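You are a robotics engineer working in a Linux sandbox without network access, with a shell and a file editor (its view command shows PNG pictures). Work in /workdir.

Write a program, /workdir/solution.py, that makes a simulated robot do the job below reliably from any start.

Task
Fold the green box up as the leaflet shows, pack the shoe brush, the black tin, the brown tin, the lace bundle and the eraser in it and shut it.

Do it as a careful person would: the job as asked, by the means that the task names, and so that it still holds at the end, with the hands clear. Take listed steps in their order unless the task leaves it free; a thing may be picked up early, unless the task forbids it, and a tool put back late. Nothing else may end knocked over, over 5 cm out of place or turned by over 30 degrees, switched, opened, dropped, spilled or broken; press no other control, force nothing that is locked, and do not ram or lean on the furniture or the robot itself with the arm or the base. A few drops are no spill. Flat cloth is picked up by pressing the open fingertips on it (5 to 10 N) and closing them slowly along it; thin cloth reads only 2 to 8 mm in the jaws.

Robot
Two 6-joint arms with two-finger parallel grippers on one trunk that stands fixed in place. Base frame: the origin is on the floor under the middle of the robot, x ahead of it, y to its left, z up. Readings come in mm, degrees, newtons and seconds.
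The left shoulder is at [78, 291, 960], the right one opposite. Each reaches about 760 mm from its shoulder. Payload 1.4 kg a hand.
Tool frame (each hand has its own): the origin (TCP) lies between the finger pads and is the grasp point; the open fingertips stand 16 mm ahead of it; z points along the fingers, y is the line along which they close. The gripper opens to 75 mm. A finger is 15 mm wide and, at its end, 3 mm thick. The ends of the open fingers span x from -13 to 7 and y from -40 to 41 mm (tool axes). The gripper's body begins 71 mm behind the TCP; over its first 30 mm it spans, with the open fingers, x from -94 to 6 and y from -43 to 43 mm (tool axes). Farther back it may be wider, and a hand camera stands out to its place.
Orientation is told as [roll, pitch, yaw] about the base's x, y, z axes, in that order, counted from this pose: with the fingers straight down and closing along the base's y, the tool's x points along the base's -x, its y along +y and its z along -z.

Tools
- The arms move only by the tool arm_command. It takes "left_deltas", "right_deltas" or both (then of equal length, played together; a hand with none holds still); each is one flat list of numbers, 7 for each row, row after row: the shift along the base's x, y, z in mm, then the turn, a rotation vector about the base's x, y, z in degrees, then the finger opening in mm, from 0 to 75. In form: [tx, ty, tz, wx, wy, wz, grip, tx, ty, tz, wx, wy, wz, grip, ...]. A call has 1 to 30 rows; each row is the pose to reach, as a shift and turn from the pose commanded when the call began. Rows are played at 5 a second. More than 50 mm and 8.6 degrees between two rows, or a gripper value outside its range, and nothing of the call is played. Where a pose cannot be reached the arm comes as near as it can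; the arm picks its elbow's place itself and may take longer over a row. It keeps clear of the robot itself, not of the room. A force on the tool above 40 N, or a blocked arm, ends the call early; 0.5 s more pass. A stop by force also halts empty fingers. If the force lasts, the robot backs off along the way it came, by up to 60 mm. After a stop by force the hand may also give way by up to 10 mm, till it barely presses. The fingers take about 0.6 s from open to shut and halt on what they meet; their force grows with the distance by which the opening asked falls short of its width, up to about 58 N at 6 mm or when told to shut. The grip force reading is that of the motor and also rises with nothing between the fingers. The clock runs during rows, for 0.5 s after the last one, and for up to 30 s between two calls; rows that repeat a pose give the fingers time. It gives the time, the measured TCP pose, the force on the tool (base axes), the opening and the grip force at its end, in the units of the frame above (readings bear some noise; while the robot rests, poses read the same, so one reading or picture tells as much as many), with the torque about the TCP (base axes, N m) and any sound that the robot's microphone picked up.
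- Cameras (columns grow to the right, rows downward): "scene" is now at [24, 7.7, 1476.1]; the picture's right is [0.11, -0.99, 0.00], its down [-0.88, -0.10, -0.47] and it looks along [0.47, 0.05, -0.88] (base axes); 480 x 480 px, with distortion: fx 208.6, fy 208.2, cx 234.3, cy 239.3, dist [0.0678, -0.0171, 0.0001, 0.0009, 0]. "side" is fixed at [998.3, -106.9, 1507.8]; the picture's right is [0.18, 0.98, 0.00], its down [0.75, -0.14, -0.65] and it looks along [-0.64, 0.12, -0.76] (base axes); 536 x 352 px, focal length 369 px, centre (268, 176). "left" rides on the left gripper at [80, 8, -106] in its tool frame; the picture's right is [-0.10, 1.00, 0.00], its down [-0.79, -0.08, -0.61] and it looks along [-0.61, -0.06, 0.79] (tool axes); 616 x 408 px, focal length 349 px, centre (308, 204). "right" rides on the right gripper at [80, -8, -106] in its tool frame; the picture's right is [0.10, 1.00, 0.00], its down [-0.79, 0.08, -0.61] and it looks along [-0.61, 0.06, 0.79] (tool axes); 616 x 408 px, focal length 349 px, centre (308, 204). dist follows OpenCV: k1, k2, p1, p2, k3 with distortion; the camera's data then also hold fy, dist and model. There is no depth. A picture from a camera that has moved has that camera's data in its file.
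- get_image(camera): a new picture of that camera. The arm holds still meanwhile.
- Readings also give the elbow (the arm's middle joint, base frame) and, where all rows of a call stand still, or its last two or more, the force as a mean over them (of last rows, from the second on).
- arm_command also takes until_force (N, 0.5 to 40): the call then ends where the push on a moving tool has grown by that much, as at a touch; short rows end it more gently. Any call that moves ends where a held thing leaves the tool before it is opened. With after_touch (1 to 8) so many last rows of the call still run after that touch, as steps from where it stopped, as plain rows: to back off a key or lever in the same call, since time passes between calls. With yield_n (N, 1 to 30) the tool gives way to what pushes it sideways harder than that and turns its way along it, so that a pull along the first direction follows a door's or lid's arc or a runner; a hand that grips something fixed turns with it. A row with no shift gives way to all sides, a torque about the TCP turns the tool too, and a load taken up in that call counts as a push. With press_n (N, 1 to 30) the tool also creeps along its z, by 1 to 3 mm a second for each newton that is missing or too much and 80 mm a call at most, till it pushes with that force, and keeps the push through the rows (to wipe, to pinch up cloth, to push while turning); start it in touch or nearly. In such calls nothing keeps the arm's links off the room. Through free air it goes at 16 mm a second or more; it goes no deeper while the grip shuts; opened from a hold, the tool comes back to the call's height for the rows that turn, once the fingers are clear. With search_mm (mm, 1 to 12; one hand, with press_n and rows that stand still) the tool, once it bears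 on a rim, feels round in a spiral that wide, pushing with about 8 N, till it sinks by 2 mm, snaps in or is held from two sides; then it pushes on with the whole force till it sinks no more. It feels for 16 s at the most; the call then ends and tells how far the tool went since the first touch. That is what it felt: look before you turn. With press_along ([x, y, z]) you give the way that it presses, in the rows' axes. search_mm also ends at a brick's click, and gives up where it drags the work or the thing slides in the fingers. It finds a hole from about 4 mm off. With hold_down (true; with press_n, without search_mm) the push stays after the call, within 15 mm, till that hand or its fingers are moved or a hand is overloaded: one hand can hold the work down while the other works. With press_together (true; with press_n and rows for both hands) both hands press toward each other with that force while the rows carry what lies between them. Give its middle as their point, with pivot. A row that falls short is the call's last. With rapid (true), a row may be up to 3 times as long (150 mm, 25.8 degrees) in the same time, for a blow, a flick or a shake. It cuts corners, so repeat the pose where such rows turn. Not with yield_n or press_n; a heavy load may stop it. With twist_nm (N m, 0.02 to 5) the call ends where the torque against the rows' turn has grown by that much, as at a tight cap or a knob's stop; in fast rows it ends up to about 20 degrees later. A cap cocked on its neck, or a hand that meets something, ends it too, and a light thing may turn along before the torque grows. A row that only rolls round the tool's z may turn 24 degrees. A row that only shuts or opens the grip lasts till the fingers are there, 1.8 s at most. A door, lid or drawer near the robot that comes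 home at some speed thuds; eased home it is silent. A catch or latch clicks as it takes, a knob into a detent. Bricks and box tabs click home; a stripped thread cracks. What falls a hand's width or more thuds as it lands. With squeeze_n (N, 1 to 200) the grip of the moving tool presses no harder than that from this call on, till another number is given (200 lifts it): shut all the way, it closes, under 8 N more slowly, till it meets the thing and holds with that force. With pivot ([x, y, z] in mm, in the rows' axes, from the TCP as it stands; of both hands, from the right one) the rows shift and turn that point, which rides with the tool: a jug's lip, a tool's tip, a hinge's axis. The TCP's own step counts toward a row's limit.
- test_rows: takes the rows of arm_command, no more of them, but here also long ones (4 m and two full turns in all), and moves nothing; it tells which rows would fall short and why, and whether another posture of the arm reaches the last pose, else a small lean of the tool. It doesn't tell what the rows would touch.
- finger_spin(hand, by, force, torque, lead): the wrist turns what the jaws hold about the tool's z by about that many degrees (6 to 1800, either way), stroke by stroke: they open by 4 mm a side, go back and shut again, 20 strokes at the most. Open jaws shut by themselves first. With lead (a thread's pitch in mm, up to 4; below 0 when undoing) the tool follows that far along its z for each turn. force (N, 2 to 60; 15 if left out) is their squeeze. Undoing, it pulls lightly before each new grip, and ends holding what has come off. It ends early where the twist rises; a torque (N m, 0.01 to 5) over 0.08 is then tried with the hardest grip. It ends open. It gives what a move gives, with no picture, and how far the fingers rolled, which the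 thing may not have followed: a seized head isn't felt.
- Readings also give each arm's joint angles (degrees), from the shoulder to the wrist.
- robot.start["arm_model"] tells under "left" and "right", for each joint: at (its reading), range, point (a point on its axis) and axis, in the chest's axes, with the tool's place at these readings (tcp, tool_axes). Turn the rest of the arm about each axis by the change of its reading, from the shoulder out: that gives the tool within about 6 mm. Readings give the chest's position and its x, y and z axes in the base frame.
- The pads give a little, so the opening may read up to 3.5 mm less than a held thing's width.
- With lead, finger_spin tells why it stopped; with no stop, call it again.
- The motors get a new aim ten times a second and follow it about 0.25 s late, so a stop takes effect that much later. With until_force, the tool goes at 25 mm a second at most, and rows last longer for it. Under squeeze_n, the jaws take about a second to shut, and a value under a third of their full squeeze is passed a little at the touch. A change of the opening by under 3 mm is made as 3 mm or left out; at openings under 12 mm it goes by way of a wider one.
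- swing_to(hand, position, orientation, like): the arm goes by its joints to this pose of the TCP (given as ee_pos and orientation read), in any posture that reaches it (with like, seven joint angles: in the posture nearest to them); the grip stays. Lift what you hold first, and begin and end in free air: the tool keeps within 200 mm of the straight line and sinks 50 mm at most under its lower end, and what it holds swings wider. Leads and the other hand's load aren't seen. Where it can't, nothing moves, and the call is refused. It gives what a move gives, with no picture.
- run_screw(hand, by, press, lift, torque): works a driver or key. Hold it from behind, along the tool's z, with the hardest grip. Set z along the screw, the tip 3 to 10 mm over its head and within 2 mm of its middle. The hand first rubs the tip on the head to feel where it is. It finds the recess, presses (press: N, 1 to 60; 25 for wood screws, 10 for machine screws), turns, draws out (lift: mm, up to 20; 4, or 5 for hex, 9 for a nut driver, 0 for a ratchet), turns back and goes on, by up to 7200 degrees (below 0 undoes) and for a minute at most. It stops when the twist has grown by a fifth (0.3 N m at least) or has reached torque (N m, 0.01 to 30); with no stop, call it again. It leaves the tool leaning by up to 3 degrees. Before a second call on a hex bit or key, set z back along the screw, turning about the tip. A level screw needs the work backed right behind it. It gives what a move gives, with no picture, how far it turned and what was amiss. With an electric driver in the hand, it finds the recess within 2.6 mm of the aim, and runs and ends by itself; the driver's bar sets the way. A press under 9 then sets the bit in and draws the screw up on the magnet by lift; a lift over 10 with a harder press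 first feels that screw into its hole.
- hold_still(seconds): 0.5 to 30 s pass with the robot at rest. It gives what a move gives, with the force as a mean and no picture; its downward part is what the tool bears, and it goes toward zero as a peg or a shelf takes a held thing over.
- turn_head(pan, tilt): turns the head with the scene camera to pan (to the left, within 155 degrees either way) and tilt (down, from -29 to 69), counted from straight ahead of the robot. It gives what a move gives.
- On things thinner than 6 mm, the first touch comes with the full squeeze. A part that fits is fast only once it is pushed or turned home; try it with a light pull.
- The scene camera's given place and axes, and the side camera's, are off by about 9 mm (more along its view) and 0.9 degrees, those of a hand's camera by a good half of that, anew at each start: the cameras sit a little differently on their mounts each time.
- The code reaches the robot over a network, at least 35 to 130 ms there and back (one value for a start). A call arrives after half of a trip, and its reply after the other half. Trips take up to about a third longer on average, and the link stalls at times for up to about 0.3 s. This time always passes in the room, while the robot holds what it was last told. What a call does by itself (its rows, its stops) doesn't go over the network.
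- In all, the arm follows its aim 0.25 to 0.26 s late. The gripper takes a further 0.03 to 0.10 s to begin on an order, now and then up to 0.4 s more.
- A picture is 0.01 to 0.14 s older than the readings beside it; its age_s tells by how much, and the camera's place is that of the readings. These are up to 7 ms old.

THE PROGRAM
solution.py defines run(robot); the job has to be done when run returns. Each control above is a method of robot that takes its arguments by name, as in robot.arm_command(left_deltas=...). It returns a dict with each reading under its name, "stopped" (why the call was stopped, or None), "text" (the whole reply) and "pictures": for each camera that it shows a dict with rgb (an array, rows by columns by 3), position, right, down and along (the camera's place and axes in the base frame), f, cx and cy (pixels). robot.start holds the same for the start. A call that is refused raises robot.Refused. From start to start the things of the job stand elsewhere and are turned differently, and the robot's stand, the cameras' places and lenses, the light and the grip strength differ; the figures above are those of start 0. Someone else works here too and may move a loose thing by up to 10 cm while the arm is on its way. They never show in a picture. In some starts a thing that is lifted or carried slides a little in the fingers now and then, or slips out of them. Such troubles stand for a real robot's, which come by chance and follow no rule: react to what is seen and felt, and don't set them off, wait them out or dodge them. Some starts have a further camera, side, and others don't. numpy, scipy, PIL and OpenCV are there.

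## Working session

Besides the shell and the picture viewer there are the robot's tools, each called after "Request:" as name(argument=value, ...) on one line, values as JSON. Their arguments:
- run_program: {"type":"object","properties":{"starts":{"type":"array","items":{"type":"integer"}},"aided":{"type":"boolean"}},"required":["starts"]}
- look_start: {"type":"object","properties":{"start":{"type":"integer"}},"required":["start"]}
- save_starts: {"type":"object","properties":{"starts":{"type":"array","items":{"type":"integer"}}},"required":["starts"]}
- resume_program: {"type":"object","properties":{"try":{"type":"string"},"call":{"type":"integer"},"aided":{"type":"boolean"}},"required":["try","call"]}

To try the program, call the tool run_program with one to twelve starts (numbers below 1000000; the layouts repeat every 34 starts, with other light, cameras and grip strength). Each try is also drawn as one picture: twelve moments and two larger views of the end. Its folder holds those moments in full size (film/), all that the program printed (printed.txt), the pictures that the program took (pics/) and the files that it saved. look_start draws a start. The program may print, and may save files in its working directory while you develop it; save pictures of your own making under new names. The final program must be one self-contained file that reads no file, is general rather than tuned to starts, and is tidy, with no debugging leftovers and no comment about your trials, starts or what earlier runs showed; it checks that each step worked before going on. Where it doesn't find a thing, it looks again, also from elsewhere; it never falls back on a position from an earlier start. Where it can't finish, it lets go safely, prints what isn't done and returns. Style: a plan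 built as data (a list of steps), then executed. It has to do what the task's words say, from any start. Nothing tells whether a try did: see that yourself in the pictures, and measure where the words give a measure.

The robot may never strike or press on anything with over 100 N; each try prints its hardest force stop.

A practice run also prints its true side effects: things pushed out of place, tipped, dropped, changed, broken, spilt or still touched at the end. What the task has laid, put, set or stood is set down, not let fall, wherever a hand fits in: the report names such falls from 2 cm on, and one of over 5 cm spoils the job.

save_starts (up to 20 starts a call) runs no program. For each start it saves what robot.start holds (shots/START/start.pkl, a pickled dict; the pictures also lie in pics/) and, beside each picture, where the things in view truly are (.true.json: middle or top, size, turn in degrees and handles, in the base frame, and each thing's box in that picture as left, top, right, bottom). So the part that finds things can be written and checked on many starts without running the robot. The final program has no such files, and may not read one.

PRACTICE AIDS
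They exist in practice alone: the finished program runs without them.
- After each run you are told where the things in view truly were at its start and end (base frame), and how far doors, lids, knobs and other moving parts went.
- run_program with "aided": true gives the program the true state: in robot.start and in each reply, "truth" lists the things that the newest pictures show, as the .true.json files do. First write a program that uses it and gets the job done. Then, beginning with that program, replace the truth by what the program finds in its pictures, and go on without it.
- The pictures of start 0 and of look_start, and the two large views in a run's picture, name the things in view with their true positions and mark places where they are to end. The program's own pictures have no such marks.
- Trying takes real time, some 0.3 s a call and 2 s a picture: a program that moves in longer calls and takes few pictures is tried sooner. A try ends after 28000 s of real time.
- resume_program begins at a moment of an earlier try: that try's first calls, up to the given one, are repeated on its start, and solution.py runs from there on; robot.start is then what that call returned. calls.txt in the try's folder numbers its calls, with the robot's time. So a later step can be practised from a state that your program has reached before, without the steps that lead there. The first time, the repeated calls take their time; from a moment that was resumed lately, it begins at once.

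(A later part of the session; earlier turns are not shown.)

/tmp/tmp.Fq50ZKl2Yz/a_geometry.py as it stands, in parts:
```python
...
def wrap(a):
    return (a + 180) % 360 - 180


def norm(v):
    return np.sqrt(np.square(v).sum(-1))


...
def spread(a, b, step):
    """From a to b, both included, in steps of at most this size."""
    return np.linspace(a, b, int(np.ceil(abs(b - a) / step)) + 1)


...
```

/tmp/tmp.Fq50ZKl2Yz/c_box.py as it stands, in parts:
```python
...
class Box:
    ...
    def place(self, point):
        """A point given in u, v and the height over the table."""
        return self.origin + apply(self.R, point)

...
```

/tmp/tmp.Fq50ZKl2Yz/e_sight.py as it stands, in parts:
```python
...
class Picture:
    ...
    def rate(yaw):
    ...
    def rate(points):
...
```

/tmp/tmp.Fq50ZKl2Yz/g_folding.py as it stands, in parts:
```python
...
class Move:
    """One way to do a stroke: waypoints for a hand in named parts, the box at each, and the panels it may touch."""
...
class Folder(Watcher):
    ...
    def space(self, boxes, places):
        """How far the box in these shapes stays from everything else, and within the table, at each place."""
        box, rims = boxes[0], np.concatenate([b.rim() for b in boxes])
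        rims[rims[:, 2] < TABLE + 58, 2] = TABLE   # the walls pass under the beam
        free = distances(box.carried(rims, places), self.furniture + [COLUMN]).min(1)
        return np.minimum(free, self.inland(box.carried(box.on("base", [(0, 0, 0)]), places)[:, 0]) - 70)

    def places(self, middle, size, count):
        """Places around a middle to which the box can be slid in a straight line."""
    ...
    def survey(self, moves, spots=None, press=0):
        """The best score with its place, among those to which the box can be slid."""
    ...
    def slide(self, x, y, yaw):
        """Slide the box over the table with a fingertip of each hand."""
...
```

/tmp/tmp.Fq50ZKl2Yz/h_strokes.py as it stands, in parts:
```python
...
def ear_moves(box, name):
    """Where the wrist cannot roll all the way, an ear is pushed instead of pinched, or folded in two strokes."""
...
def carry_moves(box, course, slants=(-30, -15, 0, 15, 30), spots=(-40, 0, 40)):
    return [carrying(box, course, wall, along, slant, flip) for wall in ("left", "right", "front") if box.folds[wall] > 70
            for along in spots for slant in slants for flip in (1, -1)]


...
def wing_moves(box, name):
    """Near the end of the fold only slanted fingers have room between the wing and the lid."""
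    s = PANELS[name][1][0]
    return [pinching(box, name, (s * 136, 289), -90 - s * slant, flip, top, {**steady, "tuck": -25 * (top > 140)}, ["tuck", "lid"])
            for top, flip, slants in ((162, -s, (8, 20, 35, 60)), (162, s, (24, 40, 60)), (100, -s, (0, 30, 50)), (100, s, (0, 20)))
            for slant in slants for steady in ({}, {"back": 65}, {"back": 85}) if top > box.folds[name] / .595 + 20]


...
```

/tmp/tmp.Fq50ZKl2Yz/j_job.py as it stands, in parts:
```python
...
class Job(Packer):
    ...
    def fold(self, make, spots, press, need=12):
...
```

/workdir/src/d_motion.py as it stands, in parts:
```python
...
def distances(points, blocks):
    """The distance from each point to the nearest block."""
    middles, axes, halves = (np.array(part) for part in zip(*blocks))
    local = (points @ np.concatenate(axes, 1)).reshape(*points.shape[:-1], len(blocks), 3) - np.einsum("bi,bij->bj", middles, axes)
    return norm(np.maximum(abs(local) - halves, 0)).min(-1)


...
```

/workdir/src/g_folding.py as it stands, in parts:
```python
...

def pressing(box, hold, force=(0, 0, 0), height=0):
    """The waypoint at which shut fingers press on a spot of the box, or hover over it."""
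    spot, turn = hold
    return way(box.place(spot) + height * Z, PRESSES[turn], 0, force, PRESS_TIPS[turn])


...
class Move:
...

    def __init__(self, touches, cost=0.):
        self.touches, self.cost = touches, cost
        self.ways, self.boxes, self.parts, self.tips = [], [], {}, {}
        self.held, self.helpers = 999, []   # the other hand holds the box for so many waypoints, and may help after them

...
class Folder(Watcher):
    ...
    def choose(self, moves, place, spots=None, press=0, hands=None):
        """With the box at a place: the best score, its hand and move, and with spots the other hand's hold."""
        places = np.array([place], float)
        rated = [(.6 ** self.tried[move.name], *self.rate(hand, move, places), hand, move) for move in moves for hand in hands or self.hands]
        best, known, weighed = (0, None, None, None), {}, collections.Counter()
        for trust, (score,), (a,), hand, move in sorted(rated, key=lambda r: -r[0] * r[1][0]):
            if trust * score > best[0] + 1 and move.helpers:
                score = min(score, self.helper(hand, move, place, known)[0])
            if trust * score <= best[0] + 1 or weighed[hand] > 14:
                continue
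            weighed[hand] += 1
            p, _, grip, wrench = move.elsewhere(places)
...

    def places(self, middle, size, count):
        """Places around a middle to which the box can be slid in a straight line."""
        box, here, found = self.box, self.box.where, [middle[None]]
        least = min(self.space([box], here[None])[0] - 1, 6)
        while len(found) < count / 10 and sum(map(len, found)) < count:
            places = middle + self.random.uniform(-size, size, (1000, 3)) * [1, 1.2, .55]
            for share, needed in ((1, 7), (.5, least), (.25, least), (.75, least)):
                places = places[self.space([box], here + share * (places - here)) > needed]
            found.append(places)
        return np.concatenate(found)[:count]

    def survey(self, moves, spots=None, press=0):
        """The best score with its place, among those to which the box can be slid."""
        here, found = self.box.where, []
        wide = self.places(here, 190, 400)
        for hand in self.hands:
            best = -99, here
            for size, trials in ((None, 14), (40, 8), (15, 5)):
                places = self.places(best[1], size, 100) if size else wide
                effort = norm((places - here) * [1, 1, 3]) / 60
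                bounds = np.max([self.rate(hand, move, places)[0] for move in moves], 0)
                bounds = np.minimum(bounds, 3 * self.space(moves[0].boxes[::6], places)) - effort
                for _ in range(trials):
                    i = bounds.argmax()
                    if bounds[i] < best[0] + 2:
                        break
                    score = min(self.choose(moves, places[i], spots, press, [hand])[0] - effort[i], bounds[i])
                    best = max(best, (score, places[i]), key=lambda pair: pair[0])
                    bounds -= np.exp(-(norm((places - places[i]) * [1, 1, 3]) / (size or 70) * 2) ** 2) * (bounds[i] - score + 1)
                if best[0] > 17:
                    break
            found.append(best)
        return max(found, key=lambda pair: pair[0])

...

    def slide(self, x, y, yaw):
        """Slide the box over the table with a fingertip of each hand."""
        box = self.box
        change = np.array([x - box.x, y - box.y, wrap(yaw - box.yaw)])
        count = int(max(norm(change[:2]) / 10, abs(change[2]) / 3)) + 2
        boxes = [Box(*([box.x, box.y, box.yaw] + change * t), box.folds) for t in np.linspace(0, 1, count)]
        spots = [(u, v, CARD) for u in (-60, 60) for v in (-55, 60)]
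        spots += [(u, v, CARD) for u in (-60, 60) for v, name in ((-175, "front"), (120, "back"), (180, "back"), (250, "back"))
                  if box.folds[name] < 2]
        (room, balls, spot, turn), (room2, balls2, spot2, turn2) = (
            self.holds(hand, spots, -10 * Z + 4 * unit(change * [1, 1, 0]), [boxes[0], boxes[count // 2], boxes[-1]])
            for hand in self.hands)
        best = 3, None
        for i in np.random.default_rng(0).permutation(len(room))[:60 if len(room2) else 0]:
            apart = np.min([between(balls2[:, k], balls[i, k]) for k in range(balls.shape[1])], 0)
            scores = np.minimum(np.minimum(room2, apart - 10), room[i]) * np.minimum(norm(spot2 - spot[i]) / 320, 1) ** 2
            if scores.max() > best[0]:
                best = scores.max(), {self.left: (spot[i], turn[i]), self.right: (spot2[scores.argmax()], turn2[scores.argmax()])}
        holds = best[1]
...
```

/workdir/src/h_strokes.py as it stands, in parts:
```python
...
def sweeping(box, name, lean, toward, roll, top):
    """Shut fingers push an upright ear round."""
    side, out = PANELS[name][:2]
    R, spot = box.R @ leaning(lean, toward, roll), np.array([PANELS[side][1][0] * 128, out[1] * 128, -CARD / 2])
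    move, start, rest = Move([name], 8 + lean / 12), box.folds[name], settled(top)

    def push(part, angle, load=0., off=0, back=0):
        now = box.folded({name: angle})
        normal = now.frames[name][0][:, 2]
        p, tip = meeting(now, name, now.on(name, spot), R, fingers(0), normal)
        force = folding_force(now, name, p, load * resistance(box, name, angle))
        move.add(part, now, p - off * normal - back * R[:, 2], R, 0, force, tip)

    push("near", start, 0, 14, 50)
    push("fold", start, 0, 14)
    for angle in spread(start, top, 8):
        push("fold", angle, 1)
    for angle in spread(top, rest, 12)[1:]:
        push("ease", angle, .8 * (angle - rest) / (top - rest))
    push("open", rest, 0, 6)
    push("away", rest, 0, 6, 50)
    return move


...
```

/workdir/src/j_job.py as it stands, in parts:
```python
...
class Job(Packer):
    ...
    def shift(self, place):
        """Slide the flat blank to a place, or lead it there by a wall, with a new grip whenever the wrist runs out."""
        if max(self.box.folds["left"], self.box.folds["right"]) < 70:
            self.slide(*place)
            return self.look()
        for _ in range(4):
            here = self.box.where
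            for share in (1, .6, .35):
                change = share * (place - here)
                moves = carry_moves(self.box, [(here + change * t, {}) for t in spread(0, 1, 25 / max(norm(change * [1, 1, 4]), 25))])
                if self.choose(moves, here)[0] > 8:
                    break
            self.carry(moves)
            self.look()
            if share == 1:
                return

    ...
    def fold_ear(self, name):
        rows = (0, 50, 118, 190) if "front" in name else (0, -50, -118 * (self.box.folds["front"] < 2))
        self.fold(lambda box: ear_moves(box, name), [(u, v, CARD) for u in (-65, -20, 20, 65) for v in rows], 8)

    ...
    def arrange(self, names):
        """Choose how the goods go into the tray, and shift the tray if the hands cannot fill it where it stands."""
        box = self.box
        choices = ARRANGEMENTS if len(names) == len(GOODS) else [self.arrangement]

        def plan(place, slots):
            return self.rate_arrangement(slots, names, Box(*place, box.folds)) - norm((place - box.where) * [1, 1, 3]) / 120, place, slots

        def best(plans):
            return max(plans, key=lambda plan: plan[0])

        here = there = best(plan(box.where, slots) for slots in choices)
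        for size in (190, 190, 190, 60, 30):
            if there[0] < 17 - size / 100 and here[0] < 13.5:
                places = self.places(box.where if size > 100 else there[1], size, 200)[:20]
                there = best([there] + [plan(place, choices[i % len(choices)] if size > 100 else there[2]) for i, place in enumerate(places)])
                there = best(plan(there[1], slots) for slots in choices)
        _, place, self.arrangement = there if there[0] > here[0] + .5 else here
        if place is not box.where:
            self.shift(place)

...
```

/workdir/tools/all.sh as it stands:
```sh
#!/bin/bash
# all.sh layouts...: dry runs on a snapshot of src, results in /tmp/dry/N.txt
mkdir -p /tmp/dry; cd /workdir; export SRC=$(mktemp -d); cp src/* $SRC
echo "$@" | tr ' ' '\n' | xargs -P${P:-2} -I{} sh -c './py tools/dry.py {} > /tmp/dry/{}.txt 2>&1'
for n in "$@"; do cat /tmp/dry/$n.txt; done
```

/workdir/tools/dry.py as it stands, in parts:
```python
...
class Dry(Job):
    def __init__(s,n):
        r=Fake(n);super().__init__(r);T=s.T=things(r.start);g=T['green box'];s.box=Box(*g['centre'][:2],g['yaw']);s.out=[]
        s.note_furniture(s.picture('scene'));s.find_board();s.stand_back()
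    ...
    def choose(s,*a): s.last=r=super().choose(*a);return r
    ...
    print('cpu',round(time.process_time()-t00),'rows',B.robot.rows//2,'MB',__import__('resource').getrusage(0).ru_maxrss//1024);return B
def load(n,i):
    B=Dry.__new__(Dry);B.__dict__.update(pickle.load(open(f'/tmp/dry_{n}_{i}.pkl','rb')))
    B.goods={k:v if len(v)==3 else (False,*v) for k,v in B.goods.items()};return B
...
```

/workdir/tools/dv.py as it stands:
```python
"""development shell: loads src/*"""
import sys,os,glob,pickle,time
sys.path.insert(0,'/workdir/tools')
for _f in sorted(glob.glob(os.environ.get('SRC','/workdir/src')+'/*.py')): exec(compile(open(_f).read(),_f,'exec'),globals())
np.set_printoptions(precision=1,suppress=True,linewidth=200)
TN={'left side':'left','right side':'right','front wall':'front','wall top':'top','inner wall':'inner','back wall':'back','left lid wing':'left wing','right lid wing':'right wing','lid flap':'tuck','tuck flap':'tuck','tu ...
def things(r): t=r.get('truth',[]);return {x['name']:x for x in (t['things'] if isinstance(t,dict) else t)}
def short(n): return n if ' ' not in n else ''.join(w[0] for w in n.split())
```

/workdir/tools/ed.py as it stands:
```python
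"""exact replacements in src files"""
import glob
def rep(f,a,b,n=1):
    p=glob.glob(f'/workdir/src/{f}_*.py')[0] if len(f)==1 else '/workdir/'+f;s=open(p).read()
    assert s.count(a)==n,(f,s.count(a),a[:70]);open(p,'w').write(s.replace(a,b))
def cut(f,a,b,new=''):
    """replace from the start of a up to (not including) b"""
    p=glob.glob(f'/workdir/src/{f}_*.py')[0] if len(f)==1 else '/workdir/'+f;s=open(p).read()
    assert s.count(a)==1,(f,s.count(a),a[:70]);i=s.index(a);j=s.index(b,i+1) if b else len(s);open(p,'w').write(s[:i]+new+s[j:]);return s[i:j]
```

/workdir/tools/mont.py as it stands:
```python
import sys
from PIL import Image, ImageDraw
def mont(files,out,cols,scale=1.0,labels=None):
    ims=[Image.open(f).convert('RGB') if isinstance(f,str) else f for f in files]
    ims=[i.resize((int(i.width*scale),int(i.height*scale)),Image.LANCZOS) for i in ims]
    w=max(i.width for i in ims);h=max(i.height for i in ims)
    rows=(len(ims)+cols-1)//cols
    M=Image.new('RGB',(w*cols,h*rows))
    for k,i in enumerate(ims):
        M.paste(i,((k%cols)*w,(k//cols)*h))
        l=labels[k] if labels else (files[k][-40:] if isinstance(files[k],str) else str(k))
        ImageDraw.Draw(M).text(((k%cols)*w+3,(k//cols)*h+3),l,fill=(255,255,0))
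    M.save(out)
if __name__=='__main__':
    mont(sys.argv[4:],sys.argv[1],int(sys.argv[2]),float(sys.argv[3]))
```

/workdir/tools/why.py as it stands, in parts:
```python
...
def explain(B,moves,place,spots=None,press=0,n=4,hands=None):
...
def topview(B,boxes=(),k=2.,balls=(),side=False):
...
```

```bash
cd /workdir; cat > /tmp/e.py <<'E'
from ed import *
rep('d','''    local = (points @ np.concatenate(axes, 1)).reshape(*points.shape[:-1], len(blocks), 3) - np.einsum("bi,bij->bj", middles, axes)
    return norm(np.maximum(abs(local) - halves, 0)).min(-1)
''','''    middles, axes, found = np.einsum("bi,bij->bj", middles, axes), np.concatenate(axes, 1), []
    for some in np.array_split(points.reshape(-1, 3), points.size // 3000 + 1):
        beyond = np.maximum(abs((some @ axes).reshape(-1, *middles.shape) - middles) - halves, 0)
        found.append(np.einsum("pbi,pbi->pb", beyond, beyond).min(-1))
    return np.sqrt(np.concatenate(found)).reshape(points.shape[:-1])
''')
E
./py /tmp/e.py; cat tools/why.py; cat > /tmp/a.py <<'E'
from why import *
B=load(5,9);name='left back ear';ms=ear_moves(B.box,name);spots=[(u, v, CARD) for u in (-65, -20, 20, 65) for v in (0,-50,0)]
P=B.places(B.box.where,190,400);print(len(P),B.box.where,P.min(0),P.max(0))
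print([round(m.fit) for m in ms])
for h in B.hands:
    S=np.array([B.rate(h,m,P)[0] for m in ms]);print(h.name,S.max(1).round())
    for i in np.argsort(-S.max(0))[:4]:
        r=B.choose(ms,P[i],spots,8,[h]);print(P[i],S[:,i].max().round(),ms[S[:,i].argmax()].name,r[0],B.space([B.box],P[i:i+1]))
E
./py /tmp/a.py
```

```text
from dry import *
from mont import mont
from PIL import Image
def explain(B,moves,place,spots=None,press=0,n=4,hands=None):
    pl=np.array([place],float);rows=[]
    for m in moves:
        for h in hands or B.hands:
            p,R,g,w=m.elsewhere(pl);a=h.solve(p,R)[0];w=w[0]
            if h.room(a).min()<-130 or np.isnan(a).any(): continue
            aim=h.aim(a,h.torques(a,w));bl=h.balls(a,g);ba=h.aimed_balls(aim,g)
            c=dict(room=3*h.room(a).min(),raim=3*h.room(aim).min(),slack=3*h.slack(a,aim).min()+8,baim=gaps(ba,[BEAM]).min()+3,give=(65-5*abs(aim-h.aim(a))[...,3]).min(),table=(bl[...,2]-RADII)[...,HAND:].min()-TABLE-10,beam=gaps(bl,[BEAM]).min()-5,furn=gaps(bl,B.furniture[1:]).min()-5,tuck=tucked(bl).min()-15,fit=m.fit)
            rows.append((min(c.values())-m.cost,h,m,c,bl,ba,p[0],w,a))
    for sc,h,m,c,bl,ba,p,w,a in sorted(rows,key=lambda r:-r[0])[:n]:
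        J=np.minimum(a-h.low,h.high-a).min(0).argmin()+1
        print(h.name[0],[x if not isinstance(x,tuple) else [float(y) for y in x] for x in m.arguments if not isinstance(x,list) and np.ndim(x)<2],round(sc),' '.join(f'{k}={v:.0f}' for k,v in c.items() if v<30),f'J{J}','ball',np.argmin(gaps(bl,B.furniture).min(0)),end=' ')
        if spots is not None and sc>-10:
            k=sum(m.kept<m.held);f=w[:k,:3]*[1,1,0];bx=[Box(*place,b.folds) for b in m.keys[4]][:k]
            room,balls,spot,turn=B.holds(B.other(h),spots,-press*Z-.7*f[norm(f).argmax()],bx[::-2])
            if not len(room): print('no holds');continue
            tw=75-100*abs(np.cross((p[:k]-bx[0].place(spot)[:,None])/1000,f)[...,2]+w[:k,5]).max(1)
            d=[between(balls[:,j],t[:k])-10 for j,t in enumerate((bl,ba,ba))];al=np.min([room,tw,*d],0);i=al.argmax()
            print('holds',len(room),spot[i][:2],'room',round(room[i]),'twist',round(tw[i]),'apart',[round(x[i]) for x in d],end='')
        print()
def topview(B,boxes=(),k=2.,balls=(),side=False):
    im=np.full((int(800/k),int(1200/k),3),255,np.uint8)
    P=(lambda p:np.c_[(650-p[:,1])/k,(1400-p[:,2])/k].astype(np.int32)) if side else (lambda p:np.c_[(650-p[:,1])/k,(780-p[:,0])/k].astype(np.int32))
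    for m,A,h in B.furniture+[COLUMN]:
        c=m+(np.array(list(itertools.product((-1,1),repeat=3)))*h)@A.T;cv2.polylines(im,[cv2.convexHull(P(c))],True,(150,150,150))
    c,ax=B.table;cv2.polylines(im,[P(c+np.c_[TABLE_OUTLINE,np.zeros(6)]@ax.T)],False,(0,0,255))
    for b,col in zip([B.box]+list(boxes),[(0,160,0),(255,0,0),(0,0,0),(200,0,200)]*5):
        for name,p in PANELS.items(): cv2.polylines(im,[P(b.on(name,p[3]))],True,col)
    for bs,col in zip([h.balls(h.target,h.grip) for h in B.hands]+list(balls),[(255,120,0),(0,150,255),(255,0,255),(120,120,0)]*5):
        for b,r in zip(P(bs),RADII): cv2.circle(im,tuple(b.tolist()),int(r/k),col)
    return Image.fromarray(im)
def show(B,**k): mont([topview(B,**k),topview(B,side=True,**k)],'/workdir/v/a.png',2,1,['',''])
def fail(n,i):
    import traceback
    B=load(n,i);st=PLAN[i];B.out=[]
    try:
        for k in range(3):
            if not done(B,st,0): st.action(B,st.thing);B.look(st.goal,st.loose)
    except Trouble as e:
        tb=e.__traceback__;fr=[]
        while tb: fr.append(tb.tb_frame);tb=tb.tb_next
        print(B.out,e,'<'.join(f'{f.f_code.co_name}:{f.f_lineno}' for f in fr[:0:-1]));return B,[f.f_locals for f in fr[::-1]]
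    print(B.out);return B,None
400 [283.3 203.   47.9] [93.4  3.7  8.4] [386.1 410.8 131.5]
[27, 49, 59, 69, 77, 80, 49, 80, 80, 51, 55, 58, 0, 5, 7, 55, 76, 79, 21, 27, 61, 70, 69, 40, 0, 1, 50, 65, 51, 43, 1, 0, 0, 56, 64, 54, 55, 0, 0, 46, 55, 65, 64, 56, 31, 24, 50, 60, 39, 67, 60, 46, 59, 46, 0, 49, 51, 64, 52, 33]
left [  0.  -5. -10.  -3. -10. -15.   0.  -5. -10. -11. -17. -22.   0.  -0.  -4.  -8.  -5. -10.  -8.  -6.  -8.  -8.  -8.  -8. -10. -10. -10. -10. -10. -10. -10. -10. -10. -10. -10. -10.  -2. -10. -10.
  14. -10. -10. -10.  10. -10.  -7. -10. -10. -10. -10. -10. -10. -10. -10. -10. -10. -10. -10. -10. -10.]
[378.2 113.   64.4] 14.0 ['sweeping', 'left back ear', 22, 120, 180, 146] 0 [13.6]
[386.1 100.4  50. ] 10.0 ['sweeping', 'left back ear', 22, 180, 60, 146] 0 [16.3]
[381.4 122.3  56.2] 6.0 ['sweeping', 'left back ear', 22, 120, 180, 146] 0 [17.1]
[172.4 266.2  52.3] 0.0 ['pinching', 'left back ear', (np.float64(-143.0), np.float64(132.0)), np.float64(14.999999999999998), 1, 146, {'left': 87}] 0 [59.]
right [-297. -302. -147.   -0.   -5.  -10. -297. -302. -307.    0.   -5.  -10. -297. -302. -167.    0.  -10.  -11.   -8.   -8.   -8.  -11.   -8.   -8.  -10.  -10.  -10.  -13.  -10.  -10.  -10.  -10.  -10.
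    6.  -10.  -10.  -18.  -10.  -10.  -10.  -11.  -10.  -15.  -59.  -10.  -12.  -10.  -10.  -14.  -43.  -15.  -51. -307.  -10.  -10.  -18.  -10.  -10.  -10.  -10.]
[378.2 113.   64.4] 6.0 ['sweeping', 'left back ear', 22, 60, 180, 146] 3.70228526682407 [13.6]
[202.1 128.9  25. ] 0.0 ['pinching', 'left back ear', (np.float64(-143.0), np.float64(132.0)), np.float64(14.999999999999998), -1, 146, {'left': 87}] 0 [24.4]
[274.9  53.3  37.6] 0.0 ['pinching', 'left back ear', (np.float64(-143.0), np.float64(132.0)), np.float64(-14.999999999999998), -1, 146, {'left': 87}] 0 [15.9]
[237.3 212.   44.7] 0.0 ['pinching', 'left back ear', (np.float64(-143.0), np.float64(132.0)), np.float64(14.999999999999998), -1, 146, {'left': 87}] 0 [30.6]
```

```bash
cd /workdir; cat > /tmp/a.py <<'E'
from why import *
B=load(5,9);name='left back ear';ms=ear_moves(B.box,name);spots=[(u, v, CARD) for u in (-65, -20, 20, 65) for v in (0,-50,0)]
explain(B,ms[18:],[378.2,113.,64.4],spots,8,6)
B8=load(8,12)
mont([topview(B,[Box(378.2,113.,64.4,B.box.folds)]),topview(B8,[Box(241,140,-99,B8.box.folds)])],'/tmp/a.png',2,1,['5','8'])
E
./py /tmp/a.py
```

```text
l ['left back ear', 22, 120, 180, 146] 14 room=27 raim=27 beam=23 J6 ball 4 holds 1121 [-20.   0.] room 5 twist 62 apart [-17, -16, -14]
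r ['left back ear', 22, 60, 180, 146] 6 baim=24 beam=16 J4 ball 24 holds 2058 [20.  0.] room 14 twist 56 apart [22, 14, 16]
l ['left back ear', 22, 120, 0, 146] -2 baim=16 beam=8 J4 ball 17 holds 1142 [-65. -50.] room 3 twist 34 apart [-33, -34, -34]
l ['left back ear', 22, 60, 180, 146] -11 room=-1 raim=-1 baim=24 beam=16 J6 ball 24 
l ['left back ear', 22, 180, 60, 146] -12 baim=7 beam=-2 J3 ball 24 
l ['left back ear', 22, 180, 180, 146] -14 room=10 raim=10 baim=6 beam=-4 fit=24 J6 ball 18 
```

View /tmp/a.png

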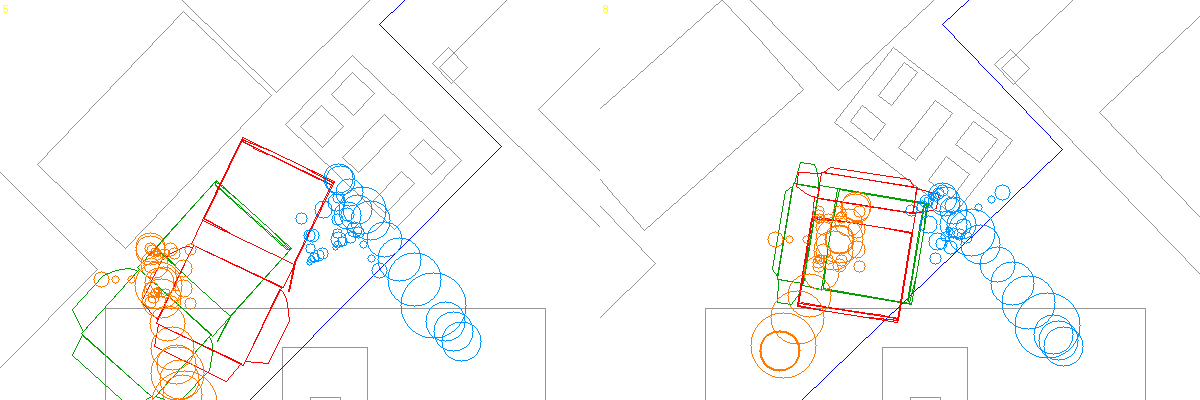

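```bash
cd /workdir; cat >> tools/why.py <<'E'
def everywhere(B,ms,spots,press,n=1500,top=25):
    rng=np.random.default_rng(1);P=rng.uniform([100,-300,-180],[620,480,180],(n*12,3));P=P[B.space([B.box],P)>7][:n];out=[]
    sp=3*B.space(ms[0].boxes[::6],P)
    for h in B.hands:
        S=np.minimum(np.max([B.rate(h,m,P)[0] for m in ms],0),sp)
        for i in np.argsort(-S)[:top]:
            if S[i]>3: r=B.choose(ms,P[i],spots,press,[h]);out.append((round(min(r[0],S[i])),round(S[i]),h.name[0],P[i].round().tolist(),r[2] and re.sub(r"np.\w+\((.*?)\)|'",r'\1',r[2].name)[:80]))
    print(len(P),'places')
    for o in sorted(out,key=lambda o:-o[0])[:7]: print(*o)
E
cat > /tmp/e.py <<'E'
from ed import *
rep('g','''    def __init__(self, touches, cost=0.):
        self.touches, self.cost = touches, cost
''','''    def __init__(self, touches, cost=0., trust=1.):
        self.touches, self.cost, self.trust = touches, cost, trust
''')
rep('g','rated = [(.6 ** self.tried[move.name], *self.rate(hand, move, places), hand, move) for move in moves for hand in hands or self.hands]','''rated = [(move.trust * .6 ** self.tried[move.name], *self.rate(hand, move, places), hand, move)
                 for move in moves for hand in hands or self.hands]''')
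rep('g','bounds = np.max([self.rate(hand, move, places)[0] for move in moves], 0)','bounds = np.max([move.trust * self.rate(hand, move, places)[0] for move in moves], 0)')
rep('h','Move([name], 8 + lean / 12)','Move([name], lean / 20, .65)')
rep('j','''        rows = (0, 50, 118, 190) if "front" in name else (0, -50, -118 * (self.box.folds["front"] < 2))
        self.fold(lambda box: ear_moves(box, name), [(u, v, CARD) for u in (-65, -20, 20, 65) for v in rows], 8)''',
'''        locked = self.box.folds["front"] > 80
        rows = (0, 50, 118, 190) if "front" in name else (0, -50) if locked else (0, -50, -118)
        self.fold(lambda box: ear_moves(box, name), [(u, v, CARD) for u in (-65, -20, 20, 65) for v in rows] + SHUT_SPOTS * locked, 8)''')
E
./py /tmp/e.py; sed -i 's/^def load(n,i):/def load(n,i):/' tools/dry.py; cat > /tmp/a.py <<'E'
from why import *
t=time.time()
if sys.argv[1]=='5':
    B=load(5,9);name='left back ear';ms=ear_moves(B.box,name);spots=[(u, v, CARD) for u in (-65, -20, 20, 65) for v in (0,-50)]+SHUT_SPOTS
    print(B.survey(ms,spots,8),time.time()-t);everywhere(B,ms,spots,8)
else:
    B=load(8,12);print(B.box.where,B.box.folds['back'],B.box.folds['lid']);ms=[m for m in wing_moves(B.box,'right wing') if m.arguments[4]>150];everywhere(B,ms,TRAY_SPOTS,11)
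E
./py /tmp/a.py 5 > /tmp/o5 2>&1 & ./py /tmp/a.py 8; wait; cat /tmp/o5
```

```text
[287.  100.4  -9.4] 45 27.363636363636363
1131 places
18 18 l [392.0, 232.0, 53.0] [pinching, right wing, (136.0, 289), -98.0, -1.0, 162, {back: 65, tuck: -25}]
18 18 l [379.0, 225.0, 82.0] [pinching, right wing, (136.0, 289), -98.0, -1.0, 162, {back: 65, tuck: -25}]
18 18 l [375.0, 226.0, 80.0] [pinching, right wing, (136.0, 289), -98.0, -1.0, 162, {back: 65, tuck: -25}]
18 18 l [401.0, 181.0, 54.0] [pinching, right wing, (136.0, 289), -98.0, -1.0, 162, {back: 65, tuck: -25}]
18 18 l [408.0, 217.0, 52.0] [pinching, right wing, (136.0, 289), -98.0, -1.0, 162, {back: 65, tuck: -25}]
18 18 l [388.0, 185.0, 64.0] [pinching, right wing, (136.0, 289), -98.0, -1.0, 162, {back: 65, tuck: -25}]
18 18 l [389.0, 211.0, 61.0] [pinching, right wing, (136.0, 289), -98.0, -1.0, 162, {back: 65, tuck: -25}]
(np.float64(14.511847293947698), array([386. , 114.4,  63.9])) 9.768162488937378
322 places
18 29 r [230.0, 246.0, -178.0] [sweeping, left back ear, 22, 240, 120, 146]
17 17 r [269.0, -21.0, 151.0] [sweeping, left back ear, 22, 0, 120, 146]
14 24 r [161.0, 228.0, -159.0] [sweeping, left back ear, 22, 240, 60, 146]
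11 27 r [152.0, 233.0, -153.0] [sweeping, left back ear, 22, 240, 60, 146]
10 16 r [184.0, 320.0, -163.0] [sweeping, left back ear, 22, 240, 300, 146]
6 9 r [191.0, 340.0, -168.0] [sweeping, left back ear, 22, 240, 300, 146]
4 6 r [171.0, 281.0, -161.0] [sweeping, left back ear, 22, 240, 300, 146]
```

```bash
cd /workdir; cat > /tmp/a.py <<'E'
from why import *
B=load(8,12);ms=wing_moves(B.box,'right wing');here=B.box.where
for tgt in ([392,232,53],[401,181,54],[388,185,64]):
    print([round(B.space([B.box],(here+s*(np.array(tgt)-here))[None])[0]) for s in (0,.25,.5,.75,1)])
for k in range(3):
    t=time.time();print(B.survey(ms,TRAY_SPOTS,11),time.time()-t)
P=B.places(here,190,400);h=B.left
S=np.array([B.rate(h,m,P)[0] for m in ms]);b=np.minimum(S.max(0),3*B.space(ms[0].boxes[::6],P))-norm((P-here)*[1,1,3])/60
for i in np.argsort(-b)[:12]: print(P[i].round(),b[i].round(),ms[S[:,i].argmax()].arguments[4],round(B.choose(ms,P[i],TRAY_SPOTS,11,[h])[0]))
E
./py /tmp/a.py
```

```text
[7, 0, 0, 0, 11]
[7, 0, 0, 0, 10]
[7, 0, 0, 0, 7]
(np.float64(14.23097849511569), array([ 235.4,  145.1, -110.1])) 2.260976552963257
(np.float64(15.276315469444903), array([ 248.4,  127. , -107. ])) 2.034193754196167
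(np.float64(14.903256229139236), array([ 220.6,  109.9, -113.8])) 2.1183481216430664
[116. 297. -63.] -14.0 100 0
[103. 251. -85.] -15.0 100 0
[  98.  277. -101.] -15.0 100 0
[287. 100.  -9.] -16.0 100 0
[115. 295. -88.] -16.0 100 0
[117. 268. -90.] -16.0 100 0
[111. 235. -94.] -17.0 100 0
[121. 315. -69.] -17.0 100 0
[122. 320. -62.] -17.0 100 0
[121. 258. -89.] -17.0 100 0
[109. 246. -80.] -18.0 100 0
[ 136.  327. -109.] -18.0 100 0
```

```bash
cd /workdir; cat > /tmp/e.py <<'E'
from ed import *
rep('g','''def pressing(box''','''# How far the middle of the box's way over the table may lie off the straight line (x, y, yaw).
BULGES = np.array([(0, 0, 0), *((size * cos(a), size * sin(a), 0) for size in (30, 70) for a in range(0, 360, 60)), (0, 0, 25), (0, 0, -25)])


def curve(a, b, bulge, t):
    return a + t * (b - a) + 4 * t * (1 - t) * bulge


def pressing(box''')
cut('g','    def places(self','    def survey','''    def places(self, middle, size, count):
        """Places around a middle to which the box can be slid."""
        box, here, found = self.box, self.box.where, [middle[None]]
        least = min(self.space([box], here[None])[0] - 1, 6)
        for _ in range(count // 10):
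            places = middle + self.random.uniform(-size, size, (count, 3)) * [1, 1.2, .55]
            places = places[self.space([box], places) > 7]
            for bulge in BULGES:
                clear = np.arange(len(places))
                for t in (.5, .25, .75):
                    clear = clear[self.space([box], curve(here, places[clear], bulge, t)) > least]
                found, places = found + [places[clear]], np.delete(places, clear, 0)
            if sum(map(len, found)) >= count:
                break
        return np.concatenate(found)[:count]

    def course(self, place, step):
        """The places, so far apart, on the straightest clear way of the box to a place."""
        here = self.box.where
        t = spread(0, 1, step / max(norm((place - here) * [1, 1, 4]), step))[:, None]
        ways = curve(here, place, BULGES[:, None], np.linspace(.15, .85, 7)[:, None])
        free = np.array([self.space([self.box], places).min() for places in ways])
        return curve(here, place, BULGES[(np.minimum(free, 8) - norm(BULGES) / 40).argmax()], t)

''')
rep('g','''    def slide(self, x, y, yaw):''','''    def slide(self, place):''')
rep('g','''        box = self.box
        change = np.array([x - box.x, y - box.y, wrap(yaw - box.yaw)])
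        count = int(max(norm(change[:2]) / 10, abs(change[2]) / 3)) + 2
        boxes = [Box(*([box.x, box.y, box.yaw] + change * t), box.folds) for t in np.linspace(0, 1, count)]
''','''        box, change = self.box, place - self.box.where
        boxes = [Box(*where, box.folds) for where in self.course(place, 10)]
''')
rep('g','boxes[count // 2]','boxes[len(boxes) // 2]')
rep('j','self.slide(*place)','self.slide(place)')
rep('j','''            here = self.box.where
            for share in (1, .6, .35):
                change = share * (place - here)
                moves = carry_moves(self.box, [(here + change * t, {}) for t in spread(0, 1, 25 / max(norm(change * [1, 1, 4]), 25))])
''','''            here, course = self.box.where, self.course(place, 25)
            for share in (1, .6, .35):
                moves = carry_moves(self.box, [(where, {}) for where in course[:int(share * len(course)) + 2]])
''')
E
./py /tmp/e.py; ./py /tmp/a.py | head -7; time P=2 tools/all.sh 5 8 10 14
```

```text
[7, 0, 0, 0, 11]
[7, 0, 0, 0, 10]
[7, 0, 0, 0, 7]
(np.float64(16.270245561860254), array([389.8, 223.6,  48.8])) 2.436394453048706
(np.float64(16.86257425411156), array([389. , 213.3,  36.2])) 2.0345747470855713
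(np.float64(15.980313409266927), array([413.1, 209.3,  55.8])) 2.6451504230499268
[405. 218.  46.] 17.0 100 20
5) 0: >-39,-21,-6 l30 | 1: l22 | 2: >59,44,8 l20 l30 | 3: r15 | 4: >-97,-66,-31 l18 r27 | 5: FAIL TypeError("can't multiply sequence by non-int of type 'numpy.bool'") [215. 119.  18.] cpu 24 rows 856 MB 205
8) 0: l30 | 1: l19 | 2: >40,32,22 l30 l30 | 3: >-50,-53,21 l30 r17 | 4: l18 | 5: r18 | 6: >12,-135,-91 l24 l28 | 7: r19 | 8: >40,153,57 l30 r22 | 9: >94,-8,-3 l30 l18 | 10: >-40,121,87 l30 l30 | 11: >-36,-95,20 l30 r20 | 12: r20 >-19,12,-10 l30 r18 | 13: >18,-74,-27 l30 r20 r11 | 14: >19,7,29 l30 r26 | 15: >14,153,-31 l30 l23/29 | 16: l30/28 | 17: l33/7 | 18: l18/28 | 19: l18/7 | 20: -0 FAIL the hands find no room to work [298. 312. 185.] cpu 136 rows 3894 MB 211
10) 0: >-60,-58,-18 r30 | 1: >4,8,4 l17 | 2: >48,22,22 l30 l19 | 3: r15 | 4: >-60,3,-21 l30 r30 | 5: FAIL TypeError("can't multiply sequence by non-int of type 'numpy.bool'") [249. 100.  22.] cpu 41 rows 905 MB 208
14) 0: >-59,-28,-20 r30 | 1: r21 | 2: r25 | 3: r15 | 4: r30 | 5: FAIL TypeError("can't multiply sequence by non-int of type 'numpy.bool'") [391. -84. -13.] cpu 18 rows 677 MB 198
real	2m19.153s
user	3m42.070s
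sys	0m1.445s
```

```bash
cd /workdir; ls; wc -c src/*; cat solution.py; cat tools/shell.py
```

```text
cal0.pkl
cal12.pkl
lay.pkl
pics
py
runs
shots
solution.py
src
start0
states
tools
v
  2271 src/a_geometry.py
  9593 src/b_arm.py
  4570 src/c_box.py
 13057 src/d_motion.py
 24465 src/e_sight.py
 14376 src/f_watching.py
 19641 src/g_folding.py
 20505 src/h_strokes.py
  9964 src/i_packing.py
 16083 src/j_job.py
  3641 src/k_plan.py
138166 total
import sys;sys.path.insert(0,'/workdir/tools')
from shell import *
def run(robot): main(robot,peek=(0,))
"""development shell for the simulator: logs estimates against the truth, saves states for resuming"""
from dv import *
import dv,traceback,builtins
LOG=None
def log(*a):
    print(*a,file=LOG,flush=True) if LOG else print(*a)
dv.__dict__['print']=log
class Rec:
    def __init__(s,r): s.r=r;s.start=r.start;s.Refused=r.Refused;s.log=[];s.T={};s.fresh={};s.n=0;s.rows=0;s.t=r.start.get('time_s',0);s.take(r.start)
    def take(s,x):
        t=things(x);s.T.update(t);s.fresh.update(t);s.t=x.get('time_s',s.t)
    def __getattr__(s,k):
        f=getattr(s.r,k)
        def call(**a):
            x=f(**a);s.n+=1;s.take(x);s.rows+=len(a.get('left_deltas',()))//7
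            if k=='get_image':
                B=s.B;s.log.append(dict(camera=a['camera'],call=s.n,T=dict(s.T),hands=copy.deepcopy(B.hands),box=B.box and (B.box.where,B.box.folds),goods=dict(B.goods),head=B.head))
            elif x.get('stopped') and 'left the tool' not in x['stopped'] or 'heard' in x['text']:
                log('   !',s.n,[l[:110] for l in x['text'].split('\n') if l.startswith(('heard','stopped'))])
            return x
        return call
def truebox(T):
    g=T['green box'];return Box(*g['centre'][:2],g['yaw'],{TN.get(n[10:],n[10:]):x['now'] for n,x in T.items() if n.startswith('green box ') and 'now' in x})
class Dev(Job):
    peek=False
    def report(s,tag,show=()):
        R=s.robot
        if 'green box' not in R.T: return log(f'  #{R.n} {tag}',s.box.where.round(),*[f'{short(n)}={s.box.folds[n]:.0f}' for n in show])
        t=truebox(R.T);e=s.box.where-t.where;e[2]=wrap(e[2]);seen={TN.get(n[10:],n[10:]) for n in R.fresh};R.fresh={}
        bad=[n for n in PANELS if n in seen and(n in show or abs(s.box.folds[n]-t.folds[n])>(13 if n in('top','inner') else 7.5))];tilt=R.T['green box'].get('tilt',0)
        if bad or tilt>2 or tag<'see 0.7' or norm(e-getattr(s,'e0',99))>5: s.e0=e;log(f'  #{R.n} {tag}',t.where.round(),'e',e.round(),*[f'{short(n)}={t.folds[n]:.0f}{s.box.folds[n]-t.folds[n]:+.0f}' for n in bad],f'TILT {tilt}' if tilt and tilt>2 else '')
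    def see(s,loose=(),*a):
        r=super().see(loose,*a);s.report(f'see {r[0]:.2f} p{len(s.robot.log)}'+''.join(f' ~{r[1][n]:.1f}' for n in loose[:2]),loose if len(loose)<5 else ());return r
    def choose(s,*a): s.last=r=super().choose(*a);return r
    def begin(s,h,m,hold,*a):
        if h: log(f'  go {h.name[0]}{s.last[0]:.0f}',re.sub(r"np.\w+\((.*?)\)|'",r'\1',m.name)[:90],hold and (hold[0][:2],int(hold[1])))
        s.move_now=m;return super().begin(h,m,hold,*a)
    def shift(s,p): log('  shift',(p-s.box.where).round());super().shift(p)
    def work(s,h,w,*a,**k):
        super().work(h,w,*a,**k)
        if s.peek and 'green box' in s.robot.T:
            s.picture('scene');t=truebox(s.robot.T);pv=getattr(s,'prev',t);s.prev=t;q=lambda v:(v@t.R).round(1)
            log(f'    #{s.robot.n} {h.name[0]} lag',q(h.lag()),f'g{h.opening:.1f}',*([t.where.round()] if abs(t.where-pv.where).max()>1.5 else []),*[f'{short(n)}={t.folds[n]:.0f}' for n in PANELS if abs(t.folds[n]-pv.folds[n])>1.5])
    def tip(s,h,tip=TIP):
        """the true place of a point of the tool in the box's axes, from the hand's camera; and the estimate"""
        P=s.picture(h.name);t=truebox(s.robot.T);b=s.box;turn=t.R@b.R.T
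        P.eye,P.axes=t.origin+turn@(P.eye-b.origin),turn@P.axes;P.doubt=np.repeat([5,1.],3)
        share=fit(t,[P],freedom(.01,.01),(20,16,12,8,5,5,3,3))[1]
        R=P.axes@(rot(h.errors[12:15])@h.mount[1]).T;p=P.eye-R@(h.mount[0]+h.errors[9:12])
        return (p+R@tip-t.origin)@t.R,(h.at(tip)-b.origin)@b.R,share,t
    def play(s,tracks,**k):
        was=copy.deepcopy(s.hands)
        try: super().play(tracks,**k)
        except Trouble:
            pickle.dump((was,{h.name:t for h,t in tracks.items()},s.reply['text'],s.hands),open(f'stop_{s.robot.n}.pkl','wb'));raise
        finally:
            if s.box: builtins.print(f'#{s.robot.n}',*[f'{h.name[0]} lag {(h.lag()@s.box.R).round(1)} F {(h.wrench[:3]@s.box.R).round(1)} dev {(h.command-h.read).round(1)} g{h.opening:.1f}/{s.reply[h.name+"_grip_force"]:.0f} |' for h in tracks],file=DETAIL,flush=True)
    def spot(s,P,name,*a):
        r=super().spot(P,name,*a);t=s.robot.T.get(name)
        if r and t:
            p,y=s.lying()[name];e=p[:2]-t['centre'][:2];ey=wrap(2*(y-t['yaw']-90*(name=='eraser')))/2*('tin' not in name)
            if norm(e)>8 or abs(ey)>4 or s.peek: log('   spot',name[:5],f'p{len(s.robot.log)-1}',e.round(),round(ey))
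        elif not r: log('   miss',name[:5],f'p{len(s.robot.log)-1}')
        return r
    def fetch(s,*a):
        r=super().fetch(*a);log(f'  #{s.robot.n} fetch',r[0].name,r[1],'lean',[round(float(np.degrees(np.arccos(-x[1][2,2])))) for x in r[2:]]);return r
    def put(s,n):
        super().put(n);T=s.robot.T;t=truebox(T);log('  put at',((T[n]['centre']-t.origin)@t.R).round(),round(wrap(T[n]['yaw']-t.yaw)),'slot',s.arrangement[n])
    def save(s,i):
        pickle.dump({k:v for k,v in s.__dict__.items() if k not in('robot','last','move_now')}|dict(_n=s.robot.n,_T=s.robot.T),open(f'state_{i}.pkl','wb'))
def main(robot,state=None,first=0,last=99,peek=(),hook=None):
    global LOG,DETAIL
    LOG=open('log.txt','w');DETAIL=open('detail.txt','w');r=Rec(robot);t0=time.time();i=-1;end='finished'
    if state:
        B=Dev.__new__(Dev);d=pickle.load(open(state,'rb'));r.n=d.pop('_n');r.T=d.pop('_T');B.__dict__.update(d);B.robot=r
    else: B=Dev(r)
    r.B=B
    try:
        if not state: B.get_ready();B.report('ready')
        if hook: hook(B)
        for i,st in enumerate(PLAN):
            if first<=i<=last:
                B.save(i);log(f'{i} {st.words} #{r.n} t={r.t:.0f} real={time.time()-t0:.0f} cpu={time.process_time():.0f} rows={r.rows}');B.peek=i in peek;carry_out(B,st)
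        B.save(min(len(PLAN),last+1))
    except (Trouble,robot.Refused) as e: end=f'stopped at {i}: {e}';log(end);B.back_off()
    except Exception: end=f'crash at {i}';log(traceback.format_exc()[-900:])
    try:
        if last>=len(PLAN): B.stand_back()
    except Trouble as e: log(e)
    pickle.dump(dict(log=r.log,start=robot.start),open('rec.pkl','wb'));builtins.print(end,f't={r.t:.0f} real={time.time()-t0:.0f}')
```

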